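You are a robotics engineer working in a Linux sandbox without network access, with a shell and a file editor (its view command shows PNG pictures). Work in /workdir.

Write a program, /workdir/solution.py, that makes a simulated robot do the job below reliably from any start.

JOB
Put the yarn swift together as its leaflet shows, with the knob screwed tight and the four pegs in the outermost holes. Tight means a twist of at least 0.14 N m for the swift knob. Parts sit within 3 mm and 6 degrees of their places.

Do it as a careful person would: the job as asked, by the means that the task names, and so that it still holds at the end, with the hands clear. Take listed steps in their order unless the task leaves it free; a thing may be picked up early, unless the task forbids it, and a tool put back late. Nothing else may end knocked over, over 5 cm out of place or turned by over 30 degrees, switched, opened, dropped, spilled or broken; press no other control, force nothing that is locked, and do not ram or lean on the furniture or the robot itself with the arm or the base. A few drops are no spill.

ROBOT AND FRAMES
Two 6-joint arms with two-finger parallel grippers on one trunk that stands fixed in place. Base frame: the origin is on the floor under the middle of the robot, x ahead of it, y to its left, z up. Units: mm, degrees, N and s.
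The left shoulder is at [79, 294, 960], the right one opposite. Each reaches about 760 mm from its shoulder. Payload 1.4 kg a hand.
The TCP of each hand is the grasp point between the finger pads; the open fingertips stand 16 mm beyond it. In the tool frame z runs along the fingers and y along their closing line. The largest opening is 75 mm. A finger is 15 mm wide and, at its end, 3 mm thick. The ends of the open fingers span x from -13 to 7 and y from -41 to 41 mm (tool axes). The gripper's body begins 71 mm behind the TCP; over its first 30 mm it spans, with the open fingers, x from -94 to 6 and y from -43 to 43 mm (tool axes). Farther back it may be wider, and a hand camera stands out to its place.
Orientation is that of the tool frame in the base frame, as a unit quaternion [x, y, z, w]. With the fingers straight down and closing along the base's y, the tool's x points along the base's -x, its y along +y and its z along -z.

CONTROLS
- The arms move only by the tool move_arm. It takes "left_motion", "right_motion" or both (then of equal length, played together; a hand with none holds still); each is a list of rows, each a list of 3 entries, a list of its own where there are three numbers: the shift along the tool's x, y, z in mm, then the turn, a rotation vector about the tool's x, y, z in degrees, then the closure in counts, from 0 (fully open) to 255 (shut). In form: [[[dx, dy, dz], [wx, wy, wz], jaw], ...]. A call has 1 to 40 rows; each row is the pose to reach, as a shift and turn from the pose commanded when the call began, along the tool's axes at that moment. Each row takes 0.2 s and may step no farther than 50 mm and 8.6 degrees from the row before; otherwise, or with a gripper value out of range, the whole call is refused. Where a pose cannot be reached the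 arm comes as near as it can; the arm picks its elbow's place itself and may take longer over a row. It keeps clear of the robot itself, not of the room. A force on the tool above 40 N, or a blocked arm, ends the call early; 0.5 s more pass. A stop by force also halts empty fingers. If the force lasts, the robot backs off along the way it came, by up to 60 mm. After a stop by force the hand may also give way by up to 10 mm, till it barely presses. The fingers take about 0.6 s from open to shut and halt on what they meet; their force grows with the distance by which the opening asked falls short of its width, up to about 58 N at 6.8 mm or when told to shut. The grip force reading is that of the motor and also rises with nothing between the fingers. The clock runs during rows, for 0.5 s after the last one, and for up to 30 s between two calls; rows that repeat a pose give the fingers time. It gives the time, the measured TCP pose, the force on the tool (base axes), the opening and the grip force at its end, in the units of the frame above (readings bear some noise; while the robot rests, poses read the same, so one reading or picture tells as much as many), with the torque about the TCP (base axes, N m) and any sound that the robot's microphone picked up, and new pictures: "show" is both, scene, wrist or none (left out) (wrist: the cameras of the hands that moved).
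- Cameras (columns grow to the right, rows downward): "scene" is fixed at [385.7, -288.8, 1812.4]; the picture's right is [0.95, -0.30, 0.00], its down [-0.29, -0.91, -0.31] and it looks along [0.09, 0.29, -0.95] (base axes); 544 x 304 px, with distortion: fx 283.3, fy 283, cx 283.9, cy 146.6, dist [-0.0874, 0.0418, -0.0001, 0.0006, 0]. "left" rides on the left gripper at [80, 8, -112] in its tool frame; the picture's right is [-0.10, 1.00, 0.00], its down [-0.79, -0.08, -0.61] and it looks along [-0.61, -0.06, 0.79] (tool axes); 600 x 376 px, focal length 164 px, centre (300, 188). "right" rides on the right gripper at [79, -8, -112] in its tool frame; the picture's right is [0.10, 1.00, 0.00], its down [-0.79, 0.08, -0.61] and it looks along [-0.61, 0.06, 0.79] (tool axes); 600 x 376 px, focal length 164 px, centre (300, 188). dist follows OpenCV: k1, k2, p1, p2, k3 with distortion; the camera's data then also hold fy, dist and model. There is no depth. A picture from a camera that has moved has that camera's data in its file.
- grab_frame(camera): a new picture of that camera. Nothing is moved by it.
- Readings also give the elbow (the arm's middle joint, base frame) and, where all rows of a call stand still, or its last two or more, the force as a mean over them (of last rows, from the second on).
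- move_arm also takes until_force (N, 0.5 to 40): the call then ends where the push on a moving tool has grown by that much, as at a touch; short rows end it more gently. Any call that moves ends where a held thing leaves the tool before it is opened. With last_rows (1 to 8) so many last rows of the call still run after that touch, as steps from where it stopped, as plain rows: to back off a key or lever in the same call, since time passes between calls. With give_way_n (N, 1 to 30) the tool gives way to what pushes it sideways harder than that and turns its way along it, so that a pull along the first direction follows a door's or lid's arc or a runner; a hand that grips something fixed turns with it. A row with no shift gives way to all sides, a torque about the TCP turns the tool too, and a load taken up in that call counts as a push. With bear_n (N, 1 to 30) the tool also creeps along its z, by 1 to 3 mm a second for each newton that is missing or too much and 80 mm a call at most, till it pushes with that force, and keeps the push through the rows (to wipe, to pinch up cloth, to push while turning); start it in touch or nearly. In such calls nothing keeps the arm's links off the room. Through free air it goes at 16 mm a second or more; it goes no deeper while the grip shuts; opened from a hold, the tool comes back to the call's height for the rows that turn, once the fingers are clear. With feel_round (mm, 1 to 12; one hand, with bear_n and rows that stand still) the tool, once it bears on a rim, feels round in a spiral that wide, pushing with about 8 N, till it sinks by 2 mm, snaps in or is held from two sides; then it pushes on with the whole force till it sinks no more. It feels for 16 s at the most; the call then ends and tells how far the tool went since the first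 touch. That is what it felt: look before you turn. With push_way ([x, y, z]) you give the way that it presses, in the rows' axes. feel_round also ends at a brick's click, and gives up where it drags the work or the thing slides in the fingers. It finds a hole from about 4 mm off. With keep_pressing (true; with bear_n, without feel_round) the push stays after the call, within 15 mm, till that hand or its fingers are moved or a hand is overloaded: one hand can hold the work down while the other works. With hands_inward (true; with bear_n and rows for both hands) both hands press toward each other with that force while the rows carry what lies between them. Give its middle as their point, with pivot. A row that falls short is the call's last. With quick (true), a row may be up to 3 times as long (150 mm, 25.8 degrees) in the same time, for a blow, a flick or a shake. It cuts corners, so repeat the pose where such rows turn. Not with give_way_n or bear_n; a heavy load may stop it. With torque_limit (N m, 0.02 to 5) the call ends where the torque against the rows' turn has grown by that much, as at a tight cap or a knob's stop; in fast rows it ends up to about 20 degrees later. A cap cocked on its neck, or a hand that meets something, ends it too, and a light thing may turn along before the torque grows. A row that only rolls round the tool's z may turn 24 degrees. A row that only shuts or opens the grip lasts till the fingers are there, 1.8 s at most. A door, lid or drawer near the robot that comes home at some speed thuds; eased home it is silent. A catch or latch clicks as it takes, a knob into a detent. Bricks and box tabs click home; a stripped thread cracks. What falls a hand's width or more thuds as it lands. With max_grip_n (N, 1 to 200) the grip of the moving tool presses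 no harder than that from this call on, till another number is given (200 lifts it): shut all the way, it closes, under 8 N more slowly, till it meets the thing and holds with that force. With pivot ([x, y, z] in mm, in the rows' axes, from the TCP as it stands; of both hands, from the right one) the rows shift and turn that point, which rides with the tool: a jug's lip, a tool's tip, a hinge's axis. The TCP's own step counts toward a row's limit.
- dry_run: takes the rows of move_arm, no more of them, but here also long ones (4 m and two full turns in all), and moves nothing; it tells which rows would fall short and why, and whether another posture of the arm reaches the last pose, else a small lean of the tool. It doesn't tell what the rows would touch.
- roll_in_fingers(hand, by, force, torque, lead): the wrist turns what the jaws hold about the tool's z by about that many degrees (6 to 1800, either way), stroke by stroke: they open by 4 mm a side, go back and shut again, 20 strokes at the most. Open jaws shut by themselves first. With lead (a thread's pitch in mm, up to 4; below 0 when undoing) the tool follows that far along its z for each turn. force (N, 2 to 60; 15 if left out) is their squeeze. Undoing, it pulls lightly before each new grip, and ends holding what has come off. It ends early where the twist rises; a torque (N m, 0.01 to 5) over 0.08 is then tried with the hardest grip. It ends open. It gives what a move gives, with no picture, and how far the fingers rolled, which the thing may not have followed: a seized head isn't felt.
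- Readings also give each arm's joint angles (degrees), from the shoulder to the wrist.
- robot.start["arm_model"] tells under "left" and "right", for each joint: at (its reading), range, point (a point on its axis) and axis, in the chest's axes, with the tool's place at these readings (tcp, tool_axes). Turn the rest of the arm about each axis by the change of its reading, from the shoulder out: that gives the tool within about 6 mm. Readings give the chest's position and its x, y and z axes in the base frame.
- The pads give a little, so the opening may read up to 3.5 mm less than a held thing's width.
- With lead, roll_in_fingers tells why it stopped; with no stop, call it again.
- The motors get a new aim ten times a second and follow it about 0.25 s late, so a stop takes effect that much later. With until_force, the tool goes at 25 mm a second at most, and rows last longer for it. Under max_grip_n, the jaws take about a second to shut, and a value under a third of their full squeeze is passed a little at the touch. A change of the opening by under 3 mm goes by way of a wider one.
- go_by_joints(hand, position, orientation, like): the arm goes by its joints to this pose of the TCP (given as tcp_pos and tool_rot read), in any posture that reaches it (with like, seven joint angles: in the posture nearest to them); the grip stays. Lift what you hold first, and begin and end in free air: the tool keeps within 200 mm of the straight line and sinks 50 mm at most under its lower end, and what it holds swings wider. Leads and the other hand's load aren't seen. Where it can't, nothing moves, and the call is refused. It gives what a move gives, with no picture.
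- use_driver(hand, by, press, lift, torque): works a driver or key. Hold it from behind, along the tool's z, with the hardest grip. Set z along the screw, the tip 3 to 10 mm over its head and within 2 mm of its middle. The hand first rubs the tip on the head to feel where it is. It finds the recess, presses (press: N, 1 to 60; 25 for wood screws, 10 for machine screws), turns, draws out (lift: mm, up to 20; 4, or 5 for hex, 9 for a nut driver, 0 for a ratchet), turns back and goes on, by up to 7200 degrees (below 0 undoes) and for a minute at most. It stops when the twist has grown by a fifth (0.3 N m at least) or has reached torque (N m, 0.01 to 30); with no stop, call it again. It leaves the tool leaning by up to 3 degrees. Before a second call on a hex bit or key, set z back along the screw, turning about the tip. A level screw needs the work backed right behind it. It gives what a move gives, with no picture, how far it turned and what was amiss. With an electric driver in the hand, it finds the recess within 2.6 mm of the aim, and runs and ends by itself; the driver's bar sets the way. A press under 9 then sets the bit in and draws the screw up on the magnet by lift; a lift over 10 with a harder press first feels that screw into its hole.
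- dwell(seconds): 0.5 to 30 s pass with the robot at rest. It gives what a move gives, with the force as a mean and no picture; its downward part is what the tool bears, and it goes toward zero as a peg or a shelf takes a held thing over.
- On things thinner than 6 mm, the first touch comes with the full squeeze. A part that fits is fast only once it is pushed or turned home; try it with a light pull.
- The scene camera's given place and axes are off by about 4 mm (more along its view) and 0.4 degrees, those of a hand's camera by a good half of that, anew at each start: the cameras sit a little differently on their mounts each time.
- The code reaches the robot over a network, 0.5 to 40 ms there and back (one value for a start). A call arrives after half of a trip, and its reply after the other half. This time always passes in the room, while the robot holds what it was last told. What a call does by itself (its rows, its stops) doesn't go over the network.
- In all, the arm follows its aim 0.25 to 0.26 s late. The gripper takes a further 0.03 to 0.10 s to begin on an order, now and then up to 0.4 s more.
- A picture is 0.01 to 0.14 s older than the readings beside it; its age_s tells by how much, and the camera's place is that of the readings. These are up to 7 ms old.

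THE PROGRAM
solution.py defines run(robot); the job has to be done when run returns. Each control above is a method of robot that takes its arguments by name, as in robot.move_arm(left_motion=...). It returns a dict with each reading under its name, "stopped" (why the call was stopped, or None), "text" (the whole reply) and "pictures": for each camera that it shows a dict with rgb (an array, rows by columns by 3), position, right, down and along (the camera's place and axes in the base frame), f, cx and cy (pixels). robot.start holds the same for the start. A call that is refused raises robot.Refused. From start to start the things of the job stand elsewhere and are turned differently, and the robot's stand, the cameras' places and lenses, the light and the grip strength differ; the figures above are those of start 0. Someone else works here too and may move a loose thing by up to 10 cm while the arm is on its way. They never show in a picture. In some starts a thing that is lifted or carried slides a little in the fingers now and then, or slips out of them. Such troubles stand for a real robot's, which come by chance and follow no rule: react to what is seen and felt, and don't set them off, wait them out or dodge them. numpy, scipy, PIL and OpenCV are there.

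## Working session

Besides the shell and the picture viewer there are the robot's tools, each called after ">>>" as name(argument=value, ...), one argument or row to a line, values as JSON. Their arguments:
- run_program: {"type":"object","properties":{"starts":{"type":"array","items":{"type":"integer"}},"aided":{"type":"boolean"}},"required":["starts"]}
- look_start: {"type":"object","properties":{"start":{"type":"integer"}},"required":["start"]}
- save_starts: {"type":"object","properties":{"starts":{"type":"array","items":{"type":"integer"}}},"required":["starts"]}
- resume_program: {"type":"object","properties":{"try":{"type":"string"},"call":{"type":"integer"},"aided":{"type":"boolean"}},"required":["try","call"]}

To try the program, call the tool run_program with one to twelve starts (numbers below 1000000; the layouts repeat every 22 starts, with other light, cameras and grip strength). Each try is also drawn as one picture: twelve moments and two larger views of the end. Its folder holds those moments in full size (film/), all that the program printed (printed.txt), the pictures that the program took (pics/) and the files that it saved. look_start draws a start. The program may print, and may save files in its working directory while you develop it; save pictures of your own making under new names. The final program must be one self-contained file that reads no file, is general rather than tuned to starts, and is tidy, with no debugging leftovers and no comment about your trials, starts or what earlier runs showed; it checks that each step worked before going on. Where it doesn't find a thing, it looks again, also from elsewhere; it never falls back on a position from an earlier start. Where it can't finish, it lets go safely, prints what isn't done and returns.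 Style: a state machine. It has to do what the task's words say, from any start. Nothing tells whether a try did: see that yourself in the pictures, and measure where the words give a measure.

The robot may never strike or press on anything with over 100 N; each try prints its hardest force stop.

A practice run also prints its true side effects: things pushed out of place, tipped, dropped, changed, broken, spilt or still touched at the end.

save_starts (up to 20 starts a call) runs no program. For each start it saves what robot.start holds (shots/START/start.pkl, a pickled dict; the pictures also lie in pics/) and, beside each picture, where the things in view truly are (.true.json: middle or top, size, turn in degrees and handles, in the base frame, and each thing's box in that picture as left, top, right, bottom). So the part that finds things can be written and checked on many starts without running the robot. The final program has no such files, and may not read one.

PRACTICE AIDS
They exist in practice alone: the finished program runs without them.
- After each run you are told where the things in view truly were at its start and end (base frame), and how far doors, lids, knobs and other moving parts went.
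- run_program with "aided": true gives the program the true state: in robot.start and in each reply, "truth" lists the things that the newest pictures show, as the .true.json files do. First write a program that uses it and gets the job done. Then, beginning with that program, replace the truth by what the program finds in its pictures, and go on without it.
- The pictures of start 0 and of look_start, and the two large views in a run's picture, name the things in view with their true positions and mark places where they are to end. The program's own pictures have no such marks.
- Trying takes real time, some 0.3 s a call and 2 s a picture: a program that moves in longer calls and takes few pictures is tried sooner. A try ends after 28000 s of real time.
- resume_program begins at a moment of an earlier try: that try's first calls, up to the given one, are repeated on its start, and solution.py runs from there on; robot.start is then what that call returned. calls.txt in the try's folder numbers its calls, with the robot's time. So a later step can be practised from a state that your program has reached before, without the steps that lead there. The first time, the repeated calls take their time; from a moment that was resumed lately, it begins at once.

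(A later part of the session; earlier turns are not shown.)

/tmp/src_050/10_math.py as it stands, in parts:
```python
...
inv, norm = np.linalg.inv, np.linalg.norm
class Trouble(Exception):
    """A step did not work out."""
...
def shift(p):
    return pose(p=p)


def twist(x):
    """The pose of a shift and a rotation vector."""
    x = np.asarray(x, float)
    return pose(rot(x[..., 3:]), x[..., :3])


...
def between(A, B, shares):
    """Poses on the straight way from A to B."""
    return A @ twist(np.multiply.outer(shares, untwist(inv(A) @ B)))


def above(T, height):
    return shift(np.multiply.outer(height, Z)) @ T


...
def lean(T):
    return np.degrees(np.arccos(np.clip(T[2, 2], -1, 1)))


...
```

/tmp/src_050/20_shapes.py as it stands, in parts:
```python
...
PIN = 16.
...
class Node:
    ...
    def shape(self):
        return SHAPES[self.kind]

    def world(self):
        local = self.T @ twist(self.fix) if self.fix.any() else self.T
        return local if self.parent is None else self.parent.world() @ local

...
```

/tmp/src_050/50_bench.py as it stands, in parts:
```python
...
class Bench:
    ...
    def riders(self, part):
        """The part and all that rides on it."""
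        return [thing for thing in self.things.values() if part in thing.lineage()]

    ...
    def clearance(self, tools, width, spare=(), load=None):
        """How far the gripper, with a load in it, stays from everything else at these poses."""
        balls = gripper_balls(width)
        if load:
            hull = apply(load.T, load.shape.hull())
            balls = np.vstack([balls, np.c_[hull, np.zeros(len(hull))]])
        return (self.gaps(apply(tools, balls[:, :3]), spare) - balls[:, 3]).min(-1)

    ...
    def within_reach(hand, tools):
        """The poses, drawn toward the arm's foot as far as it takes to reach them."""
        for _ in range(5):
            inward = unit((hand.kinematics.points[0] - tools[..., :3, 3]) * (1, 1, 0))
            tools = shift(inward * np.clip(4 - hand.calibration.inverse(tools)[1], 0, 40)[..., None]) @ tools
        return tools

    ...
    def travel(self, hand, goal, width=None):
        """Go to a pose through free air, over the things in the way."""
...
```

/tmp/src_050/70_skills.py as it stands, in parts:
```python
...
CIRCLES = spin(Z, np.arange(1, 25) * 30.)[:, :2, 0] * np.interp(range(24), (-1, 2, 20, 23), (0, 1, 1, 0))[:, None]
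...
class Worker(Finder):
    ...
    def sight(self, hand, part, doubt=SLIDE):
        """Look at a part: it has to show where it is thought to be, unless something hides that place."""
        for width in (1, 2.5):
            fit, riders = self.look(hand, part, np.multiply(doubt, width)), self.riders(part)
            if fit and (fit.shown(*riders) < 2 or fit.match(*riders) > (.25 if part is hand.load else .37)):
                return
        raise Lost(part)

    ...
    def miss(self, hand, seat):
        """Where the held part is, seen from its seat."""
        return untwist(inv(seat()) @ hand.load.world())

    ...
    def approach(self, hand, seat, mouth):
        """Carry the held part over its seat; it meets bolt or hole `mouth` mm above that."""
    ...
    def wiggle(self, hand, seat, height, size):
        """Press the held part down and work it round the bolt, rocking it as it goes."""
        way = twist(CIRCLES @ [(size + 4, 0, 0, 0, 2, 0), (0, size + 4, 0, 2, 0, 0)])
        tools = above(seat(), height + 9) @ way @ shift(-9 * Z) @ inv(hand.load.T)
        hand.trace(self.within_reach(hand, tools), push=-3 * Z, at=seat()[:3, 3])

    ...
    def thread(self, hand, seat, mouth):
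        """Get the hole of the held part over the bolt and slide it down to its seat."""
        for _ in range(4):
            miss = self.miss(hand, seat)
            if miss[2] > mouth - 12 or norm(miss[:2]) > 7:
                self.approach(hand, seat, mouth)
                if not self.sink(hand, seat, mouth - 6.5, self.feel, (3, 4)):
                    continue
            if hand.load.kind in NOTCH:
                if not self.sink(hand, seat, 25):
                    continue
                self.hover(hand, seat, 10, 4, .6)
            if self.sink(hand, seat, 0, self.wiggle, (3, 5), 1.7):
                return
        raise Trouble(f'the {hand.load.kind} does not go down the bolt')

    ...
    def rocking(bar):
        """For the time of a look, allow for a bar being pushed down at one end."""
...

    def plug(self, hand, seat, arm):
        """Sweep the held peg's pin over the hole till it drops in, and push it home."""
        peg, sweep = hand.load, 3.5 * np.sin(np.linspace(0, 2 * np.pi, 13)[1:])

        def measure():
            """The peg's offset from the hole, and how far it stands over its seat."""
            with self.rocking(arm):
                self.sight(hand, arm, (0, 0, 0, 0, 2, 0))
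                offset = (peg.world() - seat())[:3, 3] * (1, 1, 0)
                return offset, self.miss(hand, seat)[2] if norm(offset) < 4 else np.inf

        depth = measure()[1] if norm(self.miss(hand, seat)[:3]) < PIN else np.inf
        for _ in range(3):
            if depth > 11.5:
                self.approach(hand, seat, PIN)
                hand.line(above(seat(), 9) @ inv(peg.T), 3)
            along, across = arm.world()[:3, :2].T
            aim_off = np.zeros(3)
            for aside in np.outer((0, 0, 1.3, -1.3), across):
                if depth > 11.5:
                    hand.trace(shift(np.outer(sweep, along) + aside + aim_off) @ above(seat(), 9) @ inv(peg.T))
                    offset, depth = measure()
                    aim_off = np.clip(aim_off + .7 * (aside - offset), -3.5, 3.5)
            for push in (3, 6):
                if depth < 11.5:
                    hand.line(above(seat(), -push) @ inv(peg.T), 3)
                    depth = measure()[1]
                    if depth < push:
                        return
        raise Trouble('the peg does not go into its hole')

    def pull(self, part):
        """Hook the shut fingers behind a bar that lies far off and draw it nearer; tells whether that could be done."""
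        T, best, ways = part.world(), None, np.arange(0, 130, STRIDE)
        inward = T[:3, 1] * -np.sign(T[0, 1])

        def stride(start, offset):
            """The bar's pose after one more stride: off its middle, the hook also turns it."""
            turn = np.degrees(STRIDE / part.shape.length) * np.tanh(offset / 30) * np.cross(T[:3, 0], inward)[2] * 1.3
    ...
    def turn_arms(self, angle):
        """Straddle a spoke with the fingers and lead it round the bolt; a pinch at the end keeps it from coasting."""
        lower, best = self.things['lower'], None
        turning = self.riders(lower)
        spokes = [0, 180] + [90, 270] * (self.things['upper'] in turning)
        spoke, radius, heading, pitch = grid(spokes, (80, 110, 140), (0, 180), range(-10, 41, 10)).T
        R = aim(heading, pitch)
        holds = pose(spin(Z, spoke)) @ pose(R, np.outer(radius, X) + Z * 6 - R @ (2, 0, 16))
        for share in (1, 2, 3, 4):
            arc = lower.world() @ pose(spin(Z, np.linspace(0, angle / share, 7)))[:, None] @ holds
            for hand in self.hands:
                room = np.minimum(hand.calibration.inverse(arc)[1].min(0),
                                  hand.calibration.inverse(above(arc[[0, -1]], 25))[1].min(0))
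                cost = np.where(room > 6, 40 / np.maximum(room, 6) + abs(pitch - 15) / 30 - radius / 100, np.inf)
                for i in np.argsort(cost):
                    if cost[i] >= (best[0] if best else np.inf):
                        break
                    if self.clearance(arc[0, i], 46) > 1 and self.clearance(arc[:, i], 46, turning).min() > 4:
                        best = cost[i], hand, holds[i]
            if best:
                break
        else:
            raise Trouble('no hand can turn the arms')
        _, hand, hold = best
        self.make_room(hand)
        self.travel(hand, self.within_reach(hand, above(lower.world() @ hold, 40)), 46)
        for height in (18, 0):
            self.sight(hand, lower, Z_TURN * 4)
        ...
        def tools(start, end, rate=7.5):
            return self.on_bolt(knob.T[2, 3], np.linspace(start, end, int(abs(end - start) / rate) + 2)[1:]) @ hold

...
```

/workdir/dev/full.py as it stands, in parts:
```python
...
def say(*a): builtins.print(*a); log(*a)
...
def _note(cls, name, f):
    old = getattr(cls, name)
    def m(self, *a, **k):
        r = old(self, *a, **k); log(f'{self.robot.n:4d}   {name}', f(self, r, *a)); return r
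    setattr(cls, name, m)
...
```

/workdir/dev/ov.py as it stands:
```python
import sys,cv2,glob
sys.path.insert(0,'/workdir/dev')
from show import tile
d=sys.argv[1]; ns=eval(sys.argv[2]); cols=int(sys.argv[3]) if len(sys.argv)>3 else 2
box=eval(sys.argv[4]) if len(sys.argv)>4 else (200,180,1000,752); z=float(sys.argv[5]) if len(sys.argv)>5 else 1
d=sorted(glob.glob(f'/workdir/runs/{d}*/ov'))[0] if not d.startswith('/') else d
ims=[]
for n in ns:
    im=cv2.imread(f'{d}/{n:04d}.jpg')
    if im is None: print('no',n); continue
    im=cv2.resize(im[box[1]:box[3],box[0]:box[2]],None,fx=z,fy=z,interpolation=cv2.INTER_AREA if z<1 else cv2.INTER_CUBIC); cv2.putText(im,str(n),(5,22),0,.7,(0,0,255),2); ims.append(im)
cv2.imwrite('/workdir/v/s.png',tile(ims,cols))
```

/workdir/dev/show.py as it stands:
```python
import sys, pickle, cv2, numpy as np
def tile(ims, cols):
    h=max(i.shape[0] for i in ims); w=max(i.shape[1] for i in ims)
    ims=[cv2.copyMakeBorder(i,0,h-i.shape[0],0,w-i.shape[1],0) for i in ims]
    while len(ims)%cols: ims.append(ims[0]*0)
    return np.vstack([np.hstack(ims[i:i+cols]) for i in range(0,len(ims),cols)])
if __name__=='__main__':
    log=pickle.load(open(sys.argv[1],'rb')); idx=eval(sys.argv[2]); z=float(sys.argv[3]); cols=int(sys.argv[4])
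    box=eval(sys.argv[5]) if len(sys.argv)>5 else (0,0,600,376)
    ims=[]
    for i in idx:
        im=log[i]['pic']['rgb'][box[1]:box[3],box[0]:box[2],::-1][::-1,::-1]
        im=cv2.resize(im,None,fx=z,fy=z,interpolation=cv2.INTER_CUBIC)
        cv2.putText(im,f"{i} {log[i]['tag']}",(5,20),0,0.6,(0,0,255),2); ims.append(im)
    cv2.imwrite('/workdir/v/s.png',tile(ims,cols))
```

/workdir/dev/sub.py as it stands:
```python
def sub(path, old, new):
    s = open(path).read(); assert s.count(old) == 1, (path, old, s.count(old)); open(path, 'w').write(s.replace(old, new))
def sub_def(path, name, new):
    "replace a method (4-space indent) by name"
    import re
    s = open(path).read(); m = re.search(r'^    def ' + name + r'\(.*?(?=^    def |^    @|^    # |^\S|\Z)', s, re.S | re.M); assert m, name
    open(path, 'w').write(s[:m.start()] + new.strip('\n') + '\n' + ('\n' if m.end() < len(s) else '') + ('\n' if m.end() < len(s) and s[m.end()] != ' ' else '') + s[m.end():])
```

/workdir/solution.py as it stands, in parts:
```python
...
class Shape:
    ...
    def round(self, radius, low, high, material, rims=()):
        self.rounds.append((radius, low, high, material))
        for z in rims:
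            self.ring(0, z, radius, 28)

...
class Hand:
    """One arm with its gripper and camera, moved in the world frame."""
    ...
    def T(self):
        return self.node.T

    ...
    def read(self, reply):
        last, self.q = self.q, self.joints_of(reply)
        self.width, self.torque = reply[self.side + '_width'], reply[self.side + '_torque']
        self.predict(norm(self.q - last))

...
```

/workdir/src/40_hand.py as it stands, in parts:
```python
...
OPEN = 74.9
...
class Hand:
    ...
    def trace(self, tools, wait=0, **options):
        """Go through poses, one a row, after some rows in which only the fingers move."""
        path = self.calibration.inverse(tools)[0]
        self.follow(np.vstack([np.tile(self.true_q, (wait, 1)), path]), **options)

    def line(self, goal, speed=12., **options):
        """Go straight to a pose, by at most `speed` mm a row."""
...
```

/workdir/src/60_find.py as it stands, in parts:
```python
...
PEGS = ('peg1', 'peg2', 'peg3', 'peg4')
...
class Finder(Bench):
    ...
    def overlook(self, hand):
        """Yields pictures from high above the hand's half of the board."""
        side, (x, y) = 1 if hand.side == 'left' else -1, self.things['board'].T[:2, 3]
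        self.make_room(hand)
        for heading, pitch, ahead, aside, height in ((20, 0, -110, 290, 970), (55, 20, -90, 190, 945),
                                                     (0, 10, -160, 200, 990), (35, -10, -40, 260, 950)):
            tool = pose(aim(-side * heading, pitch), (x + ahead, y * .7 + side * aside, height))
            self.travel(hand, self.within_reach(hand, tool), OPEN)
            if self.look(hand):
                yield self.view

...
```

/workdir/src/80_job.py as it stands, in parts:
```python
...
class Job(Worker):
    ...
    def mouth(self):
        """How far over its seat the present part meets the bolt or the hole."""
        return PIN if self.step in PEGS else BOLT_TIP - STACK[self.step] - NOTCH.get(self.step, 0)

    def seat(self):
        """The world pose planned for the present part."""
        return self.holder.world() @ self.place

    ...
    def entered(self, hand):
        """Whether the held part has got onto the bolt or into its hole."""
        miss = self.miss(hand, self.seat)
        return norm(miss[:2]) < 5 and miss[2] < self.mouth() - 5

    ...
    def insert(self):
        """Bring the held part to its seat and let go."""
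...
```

```bash
cd /workdir; cat dev/sub.py; cat > /tmp/e1.py <<'E'
import sys; sys.path.insert(0, 'dev')
from sub import sub, sub_def
S='src/70_skills.py'
sub_def(S, 'plug', '''    def plug(self, hand, seat, arm):
        """Sweep the held peg's pin over the hole till it drops in, and push it home.

        The arm rocks under the lightest push, and a pin that does not lean with it wedges in the hole's mouth.
        """
        peg, sweep = hand.load, 3.5 * np.sin(np.linspace(0, 2 * np.pi, 13)[1:])

        def measure():
            """The seat on the rocked arm, the peg's offset from it, and how far the peg stands over it."""
            with self.rocking(arm):
                self.sight(hand, arm, (0, 0, 0, 0, 2, 0))
                rocked, height = seat(), self.miss(hand, seat)[2]
            off = (peg.world() - rocked)[:3, 3] * (1, 1, 0)
            return between(seat(), rocked, 2 / max(lean(rocked), 2)), off, height if norm(off) < 4 else np.inf

        hole, _, depth = measure() if norm(self.miss(hand, seat)[:3]) < PIN else (None, None, np.inf)
        for home in (3, 4.5, 6):
            if depth > 11.5:
                self.approach(hand, seat, PIN)
                hand.line(above(seat(), 9) @ inv(peg.T), 3)
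            along, across = arm.world()[:3, :2].T
            aim_off = np.zeros(3)
            for aside in np.outer((0, 0, 1.3, -1.3), across):
                if depth > 11.5:
                    hand.trace(shift(np.outer(sweep, along) + aside + aim_off) @ above(seat(), 9) @ inv(peg.T))
                    hole, offset, depth = measure()
                    aim_off = np.clip(aim_off + .7 * (aside - offset), -3.5, 3.5)
                if 11.5 < depth < 14.5:
                    self.wiggle(hand, lambda: hole, depth, 3)
                    hole, _, depth = measure()
            for _ in range(2):
                if depth <= 11.5:
                    hand.line(above(hole, -3) @ inv(peg.T), 3)
                    hole, _, depth = measure()
            if depth < home:
                return
        raise Trouble('the peg does not go into its hole')
''')
sub(S, '''        """Press the held part down and work it round the bolt, rocking it as it goes."""
        way = twist(CIRCLES @ [(size + 4, 0, 0, 0, 2, 0), (0, size + 4, 0, 2, 0, 0)])
''', '''        """Press the held part down and work it round in circles, rocking it as it goes."""
        rock = min(size / 3, 2)
        way = twist(CIRCLES @ [(size, 0, 0, 0, rock, 0), (0, size, 0, rock, 0, 0)])
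''')
sub(S, "self.wiggle, (3, 5), 1.7)", "self.wiggle, (7, 9), 1.7)")
sub(S, '''                    if self.clearance(arc[0, i], 46) > 1 and self.clearance(arc[:, i], 46, turning).min() > 4:
                        best = cost[i], hand, holds[i]
''', '''                    way_in = above(arc[0, i], np.array([0, 20, 40]))
                    if (self.clearance(way_in, 46, arms).min() > 12
                            and self.clearance(arc[:, i], 46, turning).min() > 4):
                        best = cost[i], hand, holds[i]
''')
sub(S, '''        turning = self.riders(lower)
        spokes = [0, 180] + [90, 270] * (self.things['upper'] in turning)
''', '''        turning = self.riders(lower)
        arms = [thing for thing in turning if thing.shape.boxes]
        spokes = [0, 180, 90, 270][:2 * len(arms)]
''')
sub('src/60_find.py', '''            self.travel(hand, self.within_reach(hand, tool), OPEN)
''', '''            tools = self.within_reach(hand, above(tool, np.array([0, 20, 40])))
            self.travel(hand, tools[np.argmax(np.minimum(self.clearance(tools, OPEN), 45))], OPEN)
''')
sub('src/80_job.py', "miss[2] < self.mouth() - 5", "miss[2] < self.mouth() - (12 if self.step in PEGS else 5)")
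E
python /tmp/e1.py; cat dev/xstates.py; sed -n 1,200p dev/head.py
```

```text
def sub(path, old, new):
    s = open(path).read(); assert s.count(old) == 1, (path, old, s.count(old)); open(path, 'w').write(s.replace(old, new))
def sub_def(path, name, new):
    "replace a method (4-space indent) by name"
    import re
    s = open(path).read(); m = re.search(r'^    def ' + name + r'\(.*?(?=^    def |^    @|^    # |^\S|\Z)', s, re.S | re.M); assert m, name
    open(path, 'w').write(s[:m.start()] + new.strip('\n') + '\n' + ('\n' if m.end() < len(s) else '') + ('\n' if m.end() < len(s) and s[m.end()] != ' ' else '') + s[m.end():])
import sys, glob, os, re
exec(compile(open('/workdir/solution.py').read(), 'solution.py', 'exec'))
class R: pass
for d in sorted(glob.glob('/workdir/runs/' + sys.argv[1] + '*')):
    o = os.path.basename(d) + ' '; last = None
    for f in sorted(glob.glob(d + '/state_*.pkl'), key=lambda f: int(f.split('_')[-1][:-4])):
        b = load_state(f, R())
        if 'base' not in b.things: continue
        p = b.things['base'].T[:2, 3]
        if last is not None and norm(p - last) > 3: o += f'[{b.step} base{(p - last).round(0)}] '
        last = p
        if b.saved[0] == 'insert':
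            h = b.plan.hand; T = b.seat() @ b.plan.grasp
            o += f"{b.step[0]}{h.calibration.inverse(above(T, b.mouth() + 10))[1]:.0f} "
    print(o)
# ---- development harness (never part of the final file)
import pickle, json, os, io, sys, time
np.set_printoptions(linewidth=220, suppress=True, precision=2)
_G = globals()
class _P(pickle.Pickler):
    def persistent_id(self, o):
        if isinstance(o, type) and _G.get(o.__name__) is o and o.__module__ == _G['Node'].__module__: return ('cls', o.__name__)
        if isinstance(o, Rec): return ('robot',)
    def reducer_override(self, o):
        t = type(o)
        if _G.get(t.__name__) is t and t.__module__ == _G['Node'].__module__ and not isinstance(o, (Rec, BaseException)):
            return object.__new__, (t,), o.__dict__
        return NotImplemented
class _U(pickle.Unpickler):
    def persistent_load(self, p):
        return _G[p[1]] if p[0] == 'cls' else self.robot
def save_state(obj, name):
    with open(name, 'wb') as f: _P(f).dump(obj)
def load_state(name, robot):
    u = _U(open(name, 'rb')); u.robot = robot; return u.load()
def _pack(r):
    r = dict(r)
    r['pictures'] = {k: dict(p, rgb=cv2.imencode('.png', p['rgb'])[1]) for k, p in (r.get('pictures') or {}).items()}
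    return r
def _unpack(r):
    r = dict(r)
    r['pictures'] = {k: dict(p, rgb=cv2.imdecode(p['rgb'], 1)) for k, p in r['pictures'].items()}
    return r
class Rec:
    "records all replies; counts calls"
    def __init__(self, robot, n=0):
        self.r, self.start, self.Refused, self.n, self.last = robot, robot.start, robot.Refused, n, robot.start
        self.f = open('replies.pkl', 'wb'); pickle.dump((n, 'start', {}, _pack(robot.start)), self.f); self.truth = {}; self.spent = {}
    def __getattr__(self, name):
        def call(**kw):
            t0 = time.time(); r = getattr(self.r, name)(**kw); self.n += 1; self.last = r; self.spent[name] = self.spent.get(name, 0) + time.time() - t0
            pickle.dump((self.n, name, kw, _pack(r)), self.f); self.f.flush()
            for t in r.get('truth') or []: self.truth[t['name']] = t
            if r.get('stopped'): print('  STOP', self.n, r['text'][:300])
            return r
        return call
def read_replies(path):
    out = []
    with open(path, 'rb') as f:
        try:
            while True: out.append(pickle.load(f))
        except EOFError: return out
class Replay(Rec):
    class Refused(Exception): pass
    def __init__(self, path, n=0):
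        self.log = {x[0]: x for x in read_replies(path)}; self.n = max(n, min(self.log)); self.start = self.last = _unpack(self.log[self.n][3]); self.truth = {}
    def __getattr__(self, name):
        def call(**kw):
            self.n += 1
            if self.n not in self.log or self.log[self.n][1] != name: raise SystemExit(f'replay ends at {self.n} {name}')
            self.last = _unpack(self.log[self.n][3])
            for t in self.last.get('truth') or []: self.truth[t['name']] = t
            return self.last
        return call
def overlay(view, things, z=2):
    im = view.rgb.copy(); im[view.hidden > 0] *= .8
    im = cv2.resize(im.astype(np.uint8)[:, :, ::-1], None, fx=z, fy=z, interpolation=cv2.INTER_CUBIC)
    e = view.edges(things)
    if len(e['uv']):
        off, sc = view.measure(e, 2); good = ((abs(off) < 1) & (sc > .25)).any(1)
        for p, g in zip(e['uv'], good):
            cv2.circle(im, tuple(np.round(((p + .5) * z - .5) * 16).astype(int)), 9, (0, 255, 0) if g else (0, 0, 255), -1, cv2.LINE_AA, 4)
    return im
OVERLAY = [None]
def draw_fit(f):
    if OVERLAY[0] is not None:
        os.makedirs(OVERLAY[0][1], exist_ok=True)
        cv2.imwrite(f'{OVERLAY[0][1]}/{OVERLAY[0][0].n:04d}.jpg', overlay(f.views[-1], f.things)[::-1, ::-1], [1, 92])
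_keep = Fit.keep
def _keep2(self):
    _keep(self)
    if not isinstance(self.views[0], FingerView): draw_fit(self)
Fit.keep = _keep2
def true_things(s):
    T = {}
    for ss in (s % 22, s % 22 + 22):
        for c in ('scene', 'left', 'right'):
            p = f'/workdir/shots/{ss}/pics/000_{c}.true.json'
            if os.path.exists(p):
                for t in json.load(open(p))['things']: T.setdefault((t['name'], round(t['centre'][0]) if t['name'] == 'swift arm' else 0), t)
    return T
def things_from_truth(s):
    T = true_things(s)
    lo = min((t for t in T.values() if t['name'] == 'swift arm'), key=lambda t: t['centre'][0])
    c = np.array(lo['centre']) + [-65, -30, -9]; th = {}
    B = th['board'] = Node(pose(spin(Z, -90), c), None, 0, 'board')
    th['rack'] = Node(shift((-255, -50, 0)), B, 0, 'rack')
    th['base'] = Node(pose(spin(Z, -45), c + [-50, 0, 0]), None, ON_PLANE, 'base')
    th['lower'] = Node(pose(spin(Z, -90), c + [65, 30, 0]), None, ON_PLANE, 'lower')
    th['upper'] = Node(pose(spin(Z, -90), c + [126, -30, 0]), None, ON_PLANE, 'upper')
    for i in range(4): th[f'peg{i}'] = Node(shift((-180 - 50 * i, -50, 4)), B, (.3, .3, 0, 1, 1, 0), 'peg')
    for t in T.values():
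        n = t['name'].split()[-1]
        if n in ('foot', 'spacer', 'washer', 'knob'):
            th[n] = Node(pose(spin(Z, t['yaw']), (*t['centre'][:2], t['centre'][2] - SHAPES[n].height / 2)), None, ON_PLANE if not t['tilt'] else (2, 2, 2, 15, 15, 1), n)
    return th
def start_number():
    return int(os.getcwd().split('start')[-1])
def tw(T): return untwist(T).round(2)
Hand.bias = np.zeros(6)
_read = Hand.read
def _read2(self, reply):
    self.force = np.array(reply[self.side + '_wrist_force']); _read(self, reply)
Hand.read = _read2
```

```bash
cd /workdir; cat > dev/xpull.py <<'E'
RESUME = {82: '050_start82/state_495.pkl'}
_line = Hand.line
def _line2(self, goal, speed=12., **k):
    fr = sys._getframe(1)
    _line(self, goal, speed, **k)
    if fr.f_code.co_name == 'plug' and fr.f_locals['depth'] <= 11.5 and fr.f_locals['self'].step != 'peg2':
        m = fr.f_locals['measure']
        a = m()[2]; z = self.T[2, 3]
        _line(self, above(self.T, 11), 3); b = m()[2]
        say('PULLTEST', round(a, 1), round(b, 1), 'rose', round(self.T[2, 3] - z, 1), self.force)
        _line(self, goal, speed)
Hand.line = _line2
_note(Worker, 'wiggle', lambda s, r, h, seat, *a: 'w')
E
dev/mk dev/head.py dev/full.py dev/xpull.py; python -c "import ast;ast.parse(open('solution.py').read())"
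```

```text
(no output)
```

>>> resume_program(
  try="050_start82",
  call=495,
)

```text
start 82: the program ran to its end; ended at 1613 s after 476 calls; force stops 0; side effects: none; picture: runs/051_start82/film.png
truly, at the start (base frame, mm): cross foot middle [422.0, -247.0, 759.0], turned -90.0 degrees; nylon spacer middle [585.0, -221.0, 760.0], turned -85.0 degrees; wooden washer middle [525.0, -123.0, 755.0], turned -11.0 degrees; swift arm middle [587.0, 53.0, 758.0], turned -90.0 degrees; swift arm middle [648.0, -7.0, 758.0], turned -90.0 degrees; skein peg middle [472.0, 353.0, 816.0], turned -90.0 degrees; skein peg middle [472.0, 303.0, 816.0], turned -90.0 degrees; skein peg middle [472.0, 253.0, 816.0], turned -90.0 degrees; skein peg middle [472.0, 203.0, 816.0], turned -90.0 degrees; swift knob middle [623.0, -311.0, 759.0], turned -87.0 degrees
truly, at the end (base frame, mm): cross foot middle [467.0, 21.0, 759.0], turned -136.0 degrees; nylon spacer middle [467.0, 22.0, 780.0], turned -28.0 degrees; wooden washer middle [467.0, 22.0, 815.0], turned 17.0 degrees; swift arm middle [467.0, 22.0, 800.0], turned -27.0 degrees; swift arm middle [467.0, 22.0, 800.0], turned 63.0 degrees; skein peg middle [472.0, 353.0, 816.0], turned -90.0 degrees; skein peg middle [472.0, 303.0, 816.0], turned -90.0 degrees; skein peg middle [472.0, 253.0, 816.0], turned -93.0 degrees; skein peg middle [375.0, -156.0, 856.0], turned -155.0 degrees; swift knob middle [467.0, 22.0, 832.0], turned -18.0 degrees
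!! 573 peg2/insert: the peg does not go into its hole ['plug']
!! 633 peg2/insert: the peg does not go into its hole ['plug']
!! 671 peg2/insert: the peg does not go into its hole ['plug']
!! 719 peg2/insert: the peg does not go into its hole ['plug']
!! 759 peg2/insert: the peg does not go into its hole ['plug']
!! 801 peg2/insert: the peg does not go into its hole ['plug']
!! 841 peg2/insert: the peg does not go into its hole ['plug']
!! 881 peg2/insert: the peg does not go into its hole ['plug']
!! 923 peg2/insert: the peg does not go into its hole ['plug']
!! 965 peg2/insert: the peg does not go into its hole ['plug']
Not done: peg2, peg3, peg4, inspection; the peg does not go into its hole.
END ['peg2', 'peg3', 'peg4', 'inspection'] {'foot': 1, 'spacer': 2, 'lower': 1, 'upper': 1, 'peg2': 10} real 1498 cpu 87
```

```bash
cd /workdir; head -60 runs/051_start82/log.txt | cut -c1-200
```

```text
== 495 t835.8 insert peg2
 498 l hover     0.87 [327. 174. 920.] F[ 3. -1.  0.] w13.7 peg 0.73/30 [329.2 174.4 894.8] y-90.4 t0.9 miss[ 0.3 -0.6  0. ][ 2.8 -1.3 39.1]
 500 l hover     0.86 [326. 177. 904.] F[ 0. -2.  1.] w13.7 peg 0.78/29 [327.9 177.6 879.4] y-90.3 t0.4 miss[0.2 0.3 0. ][-1.6 -0.2 23.4]
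 502 l hover     0.87 [327. 177. 900.] F[ 0. -2.  0.] w13.3 peg 0.98/29 [330.4 177.9 874.4] y-90.4 t1.3 miss[ 1.1 -0.5 -0. ][ 0.6  3.3 18.1]
 504 l hover     0.88 [325. 177. 900.] F[-3.  0. -1.] w13.3 peg 0.97/28 [327.4 177.9 874.8] y-90.3 t0.4 miss[ 0.1  0.1 -0. ][-2.   0.3 18.4]
 506 l hover     0.87 [325. 176. 901.] F[-2.  1. -2.] w13.3 peg 0.93/29 [328.4 177.1 875.9] y-90.4 t0.7 miss[ 0.5 -0.1 -0. ][-0.8  1.1 19.5]
 510 l measure   0.86 [327. 175. 890.] F[-2.  2.  0.] w13.3 lower 0.83/145 [469.4  34.7 800.1] y-45.4 t1.5 miss[-0.1  1.8  0.1][ 0.7 -0.1 13.7]
 511   wiggle [-1.1 -6.5 11.3] F[ 1.1 -1.7  0. ]
 511   wiggle w
 512 l measure   0.86 [319. 178. 888.] F[ 1. -2.  0.] w13.3 lower 0.89/139 [469.4  35.  800.1] y-44.4 t2.1 miss[-0.5  1.4 -1.2][-4.9 -0.4 13.5]
 514 l measure   0.85 [322. 174. 890.] F[-1.  2. -0.] w13.3 lower 0.85/142 [469.3  34.6 800.1] y-44.2 t1.3 miss[ 0.4  1.5 -0.3][-1.6  0.1 13.1]
 515   wiggle [-1.5 -6.6 11.1] F[ 1.  -2.5  0.4]
 515   wiggle w
 516 l measure   0.83 [317. 175. 888.] F[ 1. -2.  0.] w13.3 lower 0.86/140 [469.3  35.1 800.1] y-43.3 t1.8 miss[-0.7  1.5 -1.3][-5.1 -0.8 13. ]
 518 l measure   0.84 [322. 171. 890.] F[-1.  3. -0.] w13.3 lower 0.85/145 [469.1  34.9 800.1] y-43.2 t1.3 miss[ 0.2  1.8 -0.3][-0.1  1.6 12.9]
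 519   wiggle [-1.8 -6.4 10. ] F[ 1.5 -1.5  0.3]
 519   wiggle w
 520 l measure   0.82 [315. 173. 887.] F[ 2. -2.  0.] w13.3 lower 0.85/140 [469.1  35.2 800.1] y-42.2 t2.2 miss[-0.8  2.  -1.3][-5.7 -0.  13.1]
 522 l measure   0.84 [318. 166. 890.] F[-2.  1.  0.] w13.3 lower 0.87/140 [469.1  35.6 800.1] y-41.9 t1.2 miss[ 0.3  1.5 -0.3][ 1.4 -0.4 12.5]
 523   wiggle [-2.7 -4.1 10.6] F[ 0.8 -1.8  0.1]
 523   wiggle w
 524 l measure   0.83 [313. 171. 888.] F[ 1. -2.  0.] w13.3 lower 0.86/142 [468.9  35.3 800.1] y-41.7 t1.8 miss[-0.3  1.4 -0.2][-4.7 -0.  12.6]
 526 l hover     0.85 [314. 172. 906.] F[-1. -0. -2.] w13.3 peg 0.94/29 [316.4 172.4 880.4] y-86.9 t0.7 miss[-0.1 -0.7  0.2][-4.8 -0.9 24.1]
 528 l hover     0.85 [317. 169. 907.] F[-2.  2. -1.] w13.3 peg 0.94/29 [319.4 170.1 881. ] y-87.0 t0.1 miss[0.3 0.  0.1][-2.1  0.4 24.7]
 530 l hover     0.85 [319. 166. 903.] F[-2.  2. -1.] w13.3 peg 0.91/28 [322.1 167.2 877.3] y-87.2 t0.0 miss[ 0.1 -0.  -0.1][ 2.  -0.2 21. ]
 532 l hover     0.85 [319. 167. 902.] F[ 2. -3.  0.] w13.3 peg 0.95/28 [322.  167.4 876.9] y-87.2 t0.2 miss[-0.2 -0.1 -0.1][ 1.9 -0.4 20.6]
 534 l hover     0.84 [319. 167. 904.] F[ 1. -2.  0.] w13.3 peg 0.91/28 [321.8 167.7 877.9] y-86.9 t0.4 miss[-0.1 -0.4  0.1][ 1.9  0.1 21.5]
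 538 l measure   0.83 [318. 167. 890.] F[-2.  2.  0.] w13.3 lower 0.85/141 [468.9  34.6 800.1] y-41.9 t1.5 miss[ 0.1  1.6 -0.1][ 0.4  0.4 13.5]
 539   wiggle [-2.5 -6.4 10.3] F[ 1.1 -1.9  0.3]
 539   wiggle w
 540 l measure   0.81 [311. 170. 887.] F[ 1. -2.  0.] w13.3 lower 0.84/142 [468.9  35.  800.1] y-41.4 t2.3 miss[-0.6  1.9 -0.8][-5.9 -1.5 13. ]
 542 l measure   0.83 [315. 167. 889.] F[ 0.  2. -0.] w13.3 lower 0.86/142 [468.9  34.8 800.1] y-41.4 t1.4 miss[0.  1.9 0.1][-2.  -0.3 12.5]
 543   wiggle [-3.  -6.9  9.4] F[ 1.1 -2.   0.5]
 543   wiggle w
 544 l measure   0.81 [309. 169. 886.] F[ 1. -2.  0.] w13.3 lower 0.84/142 [468.8  35.3 800.1] y-40.8 t2.2 miss[-0.4  1.7 -1. ][-6.1 -0.8 12.4]
 546 l measure   0.83 [314. 166. 890.] F[-1.  1. -0.] w13.3 lower 0.85/144 [468.7  35.  800.1] y-40.9 t1.3 miss[0.1 2.  0.2][-2.4  1.  12.3]
 547   wiggle [-3.5 -7.   9.7] F[ 0.9 -2.4  0. ]
 547   wiggle w
 548 l measure   0.82 [308. 168. 887.] F[ 1. -2.  0.] w13.3 lower 0.85/139 [468.7  35.3 800.1] y-40.0 t2.0 miss[-0.5  1.8 -1.2][-7.1  0.4 12.4]
 550 l measure   0.82 [314. 161. 890.] F[-2.  4. -1.] w13.3 lower 0.84/143 [468.7  35.1 800.1] y-39.8 t1.3 miss[-0.   1.9 -0.1][ 0.9 -0.2 12.4]
 551   wiggle [-2.1 -6.8  9.1] F[ 0.6 -2.5  0.5]
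 551   wiggle w
 552 l measure   0.83 [306. 164. 886.] F[ 1. -2.  0.] w13.3 lower 0.85/140 [468.6  35.3 800.1] y-39.0 t2.2 miss[-0.4  1.9 -1.2][-5.5  0.2 12.4]
 554 l hover     0.84 [307. 166. 906.] F[-1.  0. -2.] w13.3 peg 0.94/29 [309.7 166.5 880.5] y-85.2 t0.8 miss[ 0.4 -0.8 -0.7][-5.8  0.7 24.1]
 556 l hover     0.85 [312. 161. 905.] F[-2.  2. -1.] w13.3 peg 0.94/28 [314.4 162.6 879. ] y-84.3 t0.3 miss[0.3 0.3 0.1][-0.7  0.5 22.7]
 559 l measure   0.83 [311. 161. 890.] F[-2.  2. -2.] w13.3 lower 0.87/141 [468.8  34.6 800.1] y-39.3 t1.4 miss[-0.8  1.5 -0.3][-1.  -0.3 13.2]
 560   wiggle [-2.2 -6.7 11.6] F[ 0.6 -2.4 -0.3]
 560   wiggle w
 561 l measure   0.82 [304. 163. 888.] F[ 1. -2. -0.] w13.3 lower 0.86/138 [468.8  35.3 800.1] y-38.3 t2.0 miss[-0.7  1.3 -1.7][-5.6 -0.5 13.4]
 563 l measure   0.84 [308. 159. 890.] F[-1.  2. -1.] w13.3 lower 0.86/141 [468.7  35.  800.1] y-38.1 t1.4 miss[ 0.2  1.8 -0.5][-2.4  0.7 13. ]
 564   wiggle [-2.9 -6.8 10.9] F[ 1.9 -1.6  0.9]
 564   wiggle w
 565 l measure   0.83 [302. 160. 888.] F[ 2. -2.  1.] w13.3 lower 0.85/139 [468.6  35.4 800.1] y-37.5 t1.9 miss[-0.4  1.8 -1.1][-6.5 -0.6 12.9]
 567 l measure   0.83 [309. 157. 890.] F[-2.  1. -0.] w13.3 lower 0.87/143 [468.6  35.2 800.1] y-37.6 t1.2 miss[-0.2  1.5  0.4][-0.   1.3 12.7]
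 568   wiggle [-2.6 -6.9 10. ] F[ 1.1 -2.7  0. ]
 568   wiggle w
 569 l measure   0.84 [301. 158. 887.] F[ 1. -3.  0.] w13.3 lower 0.88/140 [468.8  35.4 800.1] y-36.4 t2.2 miss[-0.6  2.4 -1.5][-7.   0.7 13.1]
 571 l measure   0.84 [305. 151. 891.] F[-2.  1.  0.] w13.3 lower 0.89/140 [468.6  35.  800.1] y-36.2 t1.3 miss[ 0.5  1.3 -0.4][ 0.7 -0.1 13.2]
 572   wiggle [-1.7 -7.1 11.3] F[ 1.1 -3.1 -0.1]
 572   wiggle w
```

```bash
cd /workdir; ls runs/051_start82/ov | head -20 | tr '\n' ' '; python dev/ov.py 051_start82 "[498,506,509,511]" 2 "(400,250,800,650)" 2
```

```text
0498.jpg 0500.jpg 0502.jpg 0504.jpg 0506.jpg 0510.jpg 0512.jpg 0514.jpg 0516.jpg 0518.jpg 0520.jpg 0522.jpg 0524.jpg 0526.jpg 0528.jpg 0530.jpg 0532.jpg 0534.jpg 0538.jpg 0540.jpg no 509
no 511[ WARN:0@0.035] global loadsave.cpp:275 findDecoder imread_('/workdir/runs/051_start82/ov/0509.jpg'): can't open/read file: check file path/integrity
[ WARN:0@0.036] global loadsave.cpp:275 findDecoder imread_('/workdir/runs/051_start82/ov/0511.jpg'): can't open/read file: check file path/integrity
```

View /workdir/v/s.png

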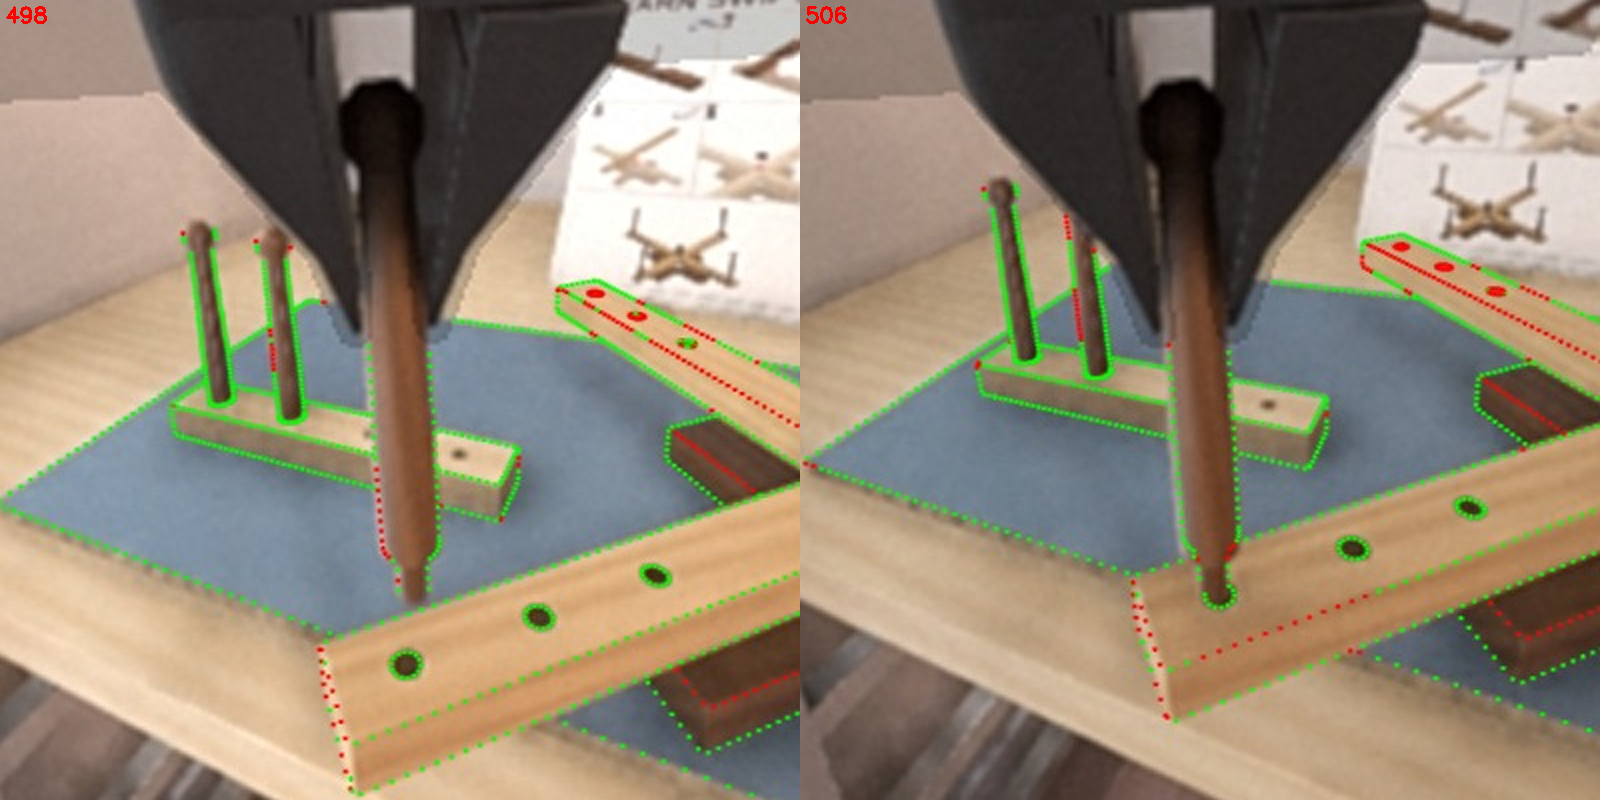

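```bash
cd /workdir; cat dev/ov.py; cat > /tmp/raw.py <<'E'
import sys,pickle,cv2,numpy as np
run,calls,box,z=sys.argv[1],eval(sys.argv[2]),eval(sys.argv[3]),float(sys.argv[4])
R={}
with open(f'/workdir/runs/{run}/replies.pkl','rb') as f:
    try:
        while True:
            x=pickle.load(f)
            if x[0] in calls: R[x[0]]=x[3]
    except EOFError: pass
ims=[]
for c in calls:
    p=list(R[c]['pictures'].values())[0]
    im=cv2.imdecode(p['rgb'],1)[::-1,::-1,::-1]
    x0,y0,x1,y1=[v//2 for v in box]
    a=cv2.resize(im[y0:y1,x0:x1],None,fx=2*z,fy=2*z,interpolation=cv2.INTER_CUBIC)
    o=cv2.imread(f'/workdir/runs/{run}/ov/{c:04d}.jpg')[2*y0:2*y1,2*x0:2*x1]
    o=cv2.resize(o,None,fx=z,fy=z,interpolation=cv2.INTER_CUBIC)
    a=a.copy(); cv2.putText(a,str(c),(3,20),0,.7,(0,0,255),2)
    ims.append(np.vstack([a,o]))
n=(len(ims)+1)//2 if len(ims)>5 else len(ims)
ims+= [ims[0]*0]*(-len(ims)%n)
cv2.imwrite('/workdir/v/s.png',np.vstack([np.hstack(ims[i:i+n]) for i in range(0,len(ims),n)]))
E
python /tmp/raw.py 051_start82 "[506,510,512,514,516,518,520,522]" "(565,510,655,580)" 4.4
```

```text
import sys,cv2,glob
sys.path.insert(0,'/workdir/dev')
from show import tile
d=sys.argv[1]; ns=eval(sys.argv[2]); cols=int(sys.argv[3]) if len(sys.argv)>3 else 2
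box=eval(sys.argv[4]) if len(sys.argv)>4 else (200,180,1000,752); z=float(sys.argv[5]) if len(sys.argv)>5 else 1
d=sorted(glob.glob(f'/workdir/runs/{d}*/ov'))[0] if not d.startswith('/') else d
ims=[]
for n in ns:
    im=cv2.imread(f'{d}/{n:04d}.jpg')
    if im is None: print('no',n); continue
    im=cv2.resize(im[box[1]:box[3],box[0]:box[2]],None,fx=z,fy=z,interpolation=cv2.INTER_AREA if z<1 else cv2.INTER_CUBIC); cv2.putText(im,str(n),(5,22),0,.7,(0,0,255),2); ims.append(im)
cv2.imwrite('/workdir/v/s.png',tile(ims,cols))
```

View /workdir/v/s.png

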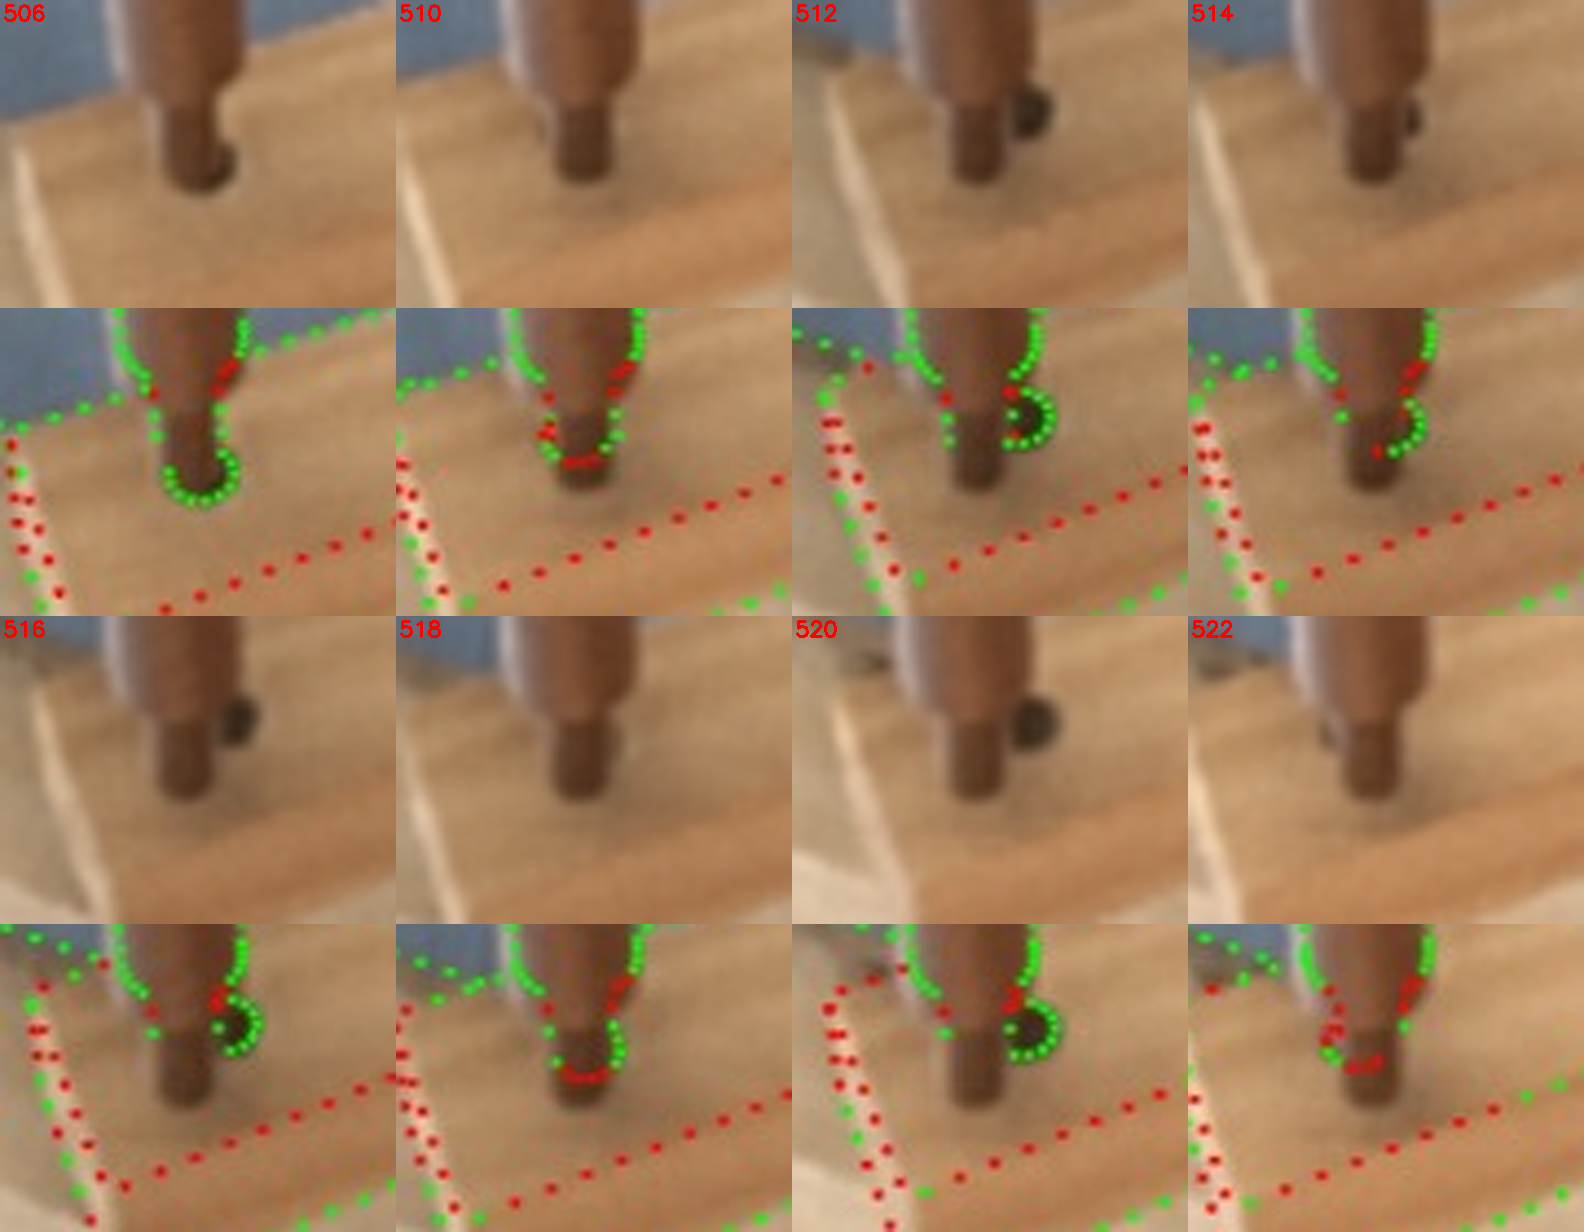

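```bash
cd /workdir; python /tmp/raw.py 050_start82 "[466,473,495,498,506]" "(540,300,680,590)" 2.2
```

```text
(no output)
```

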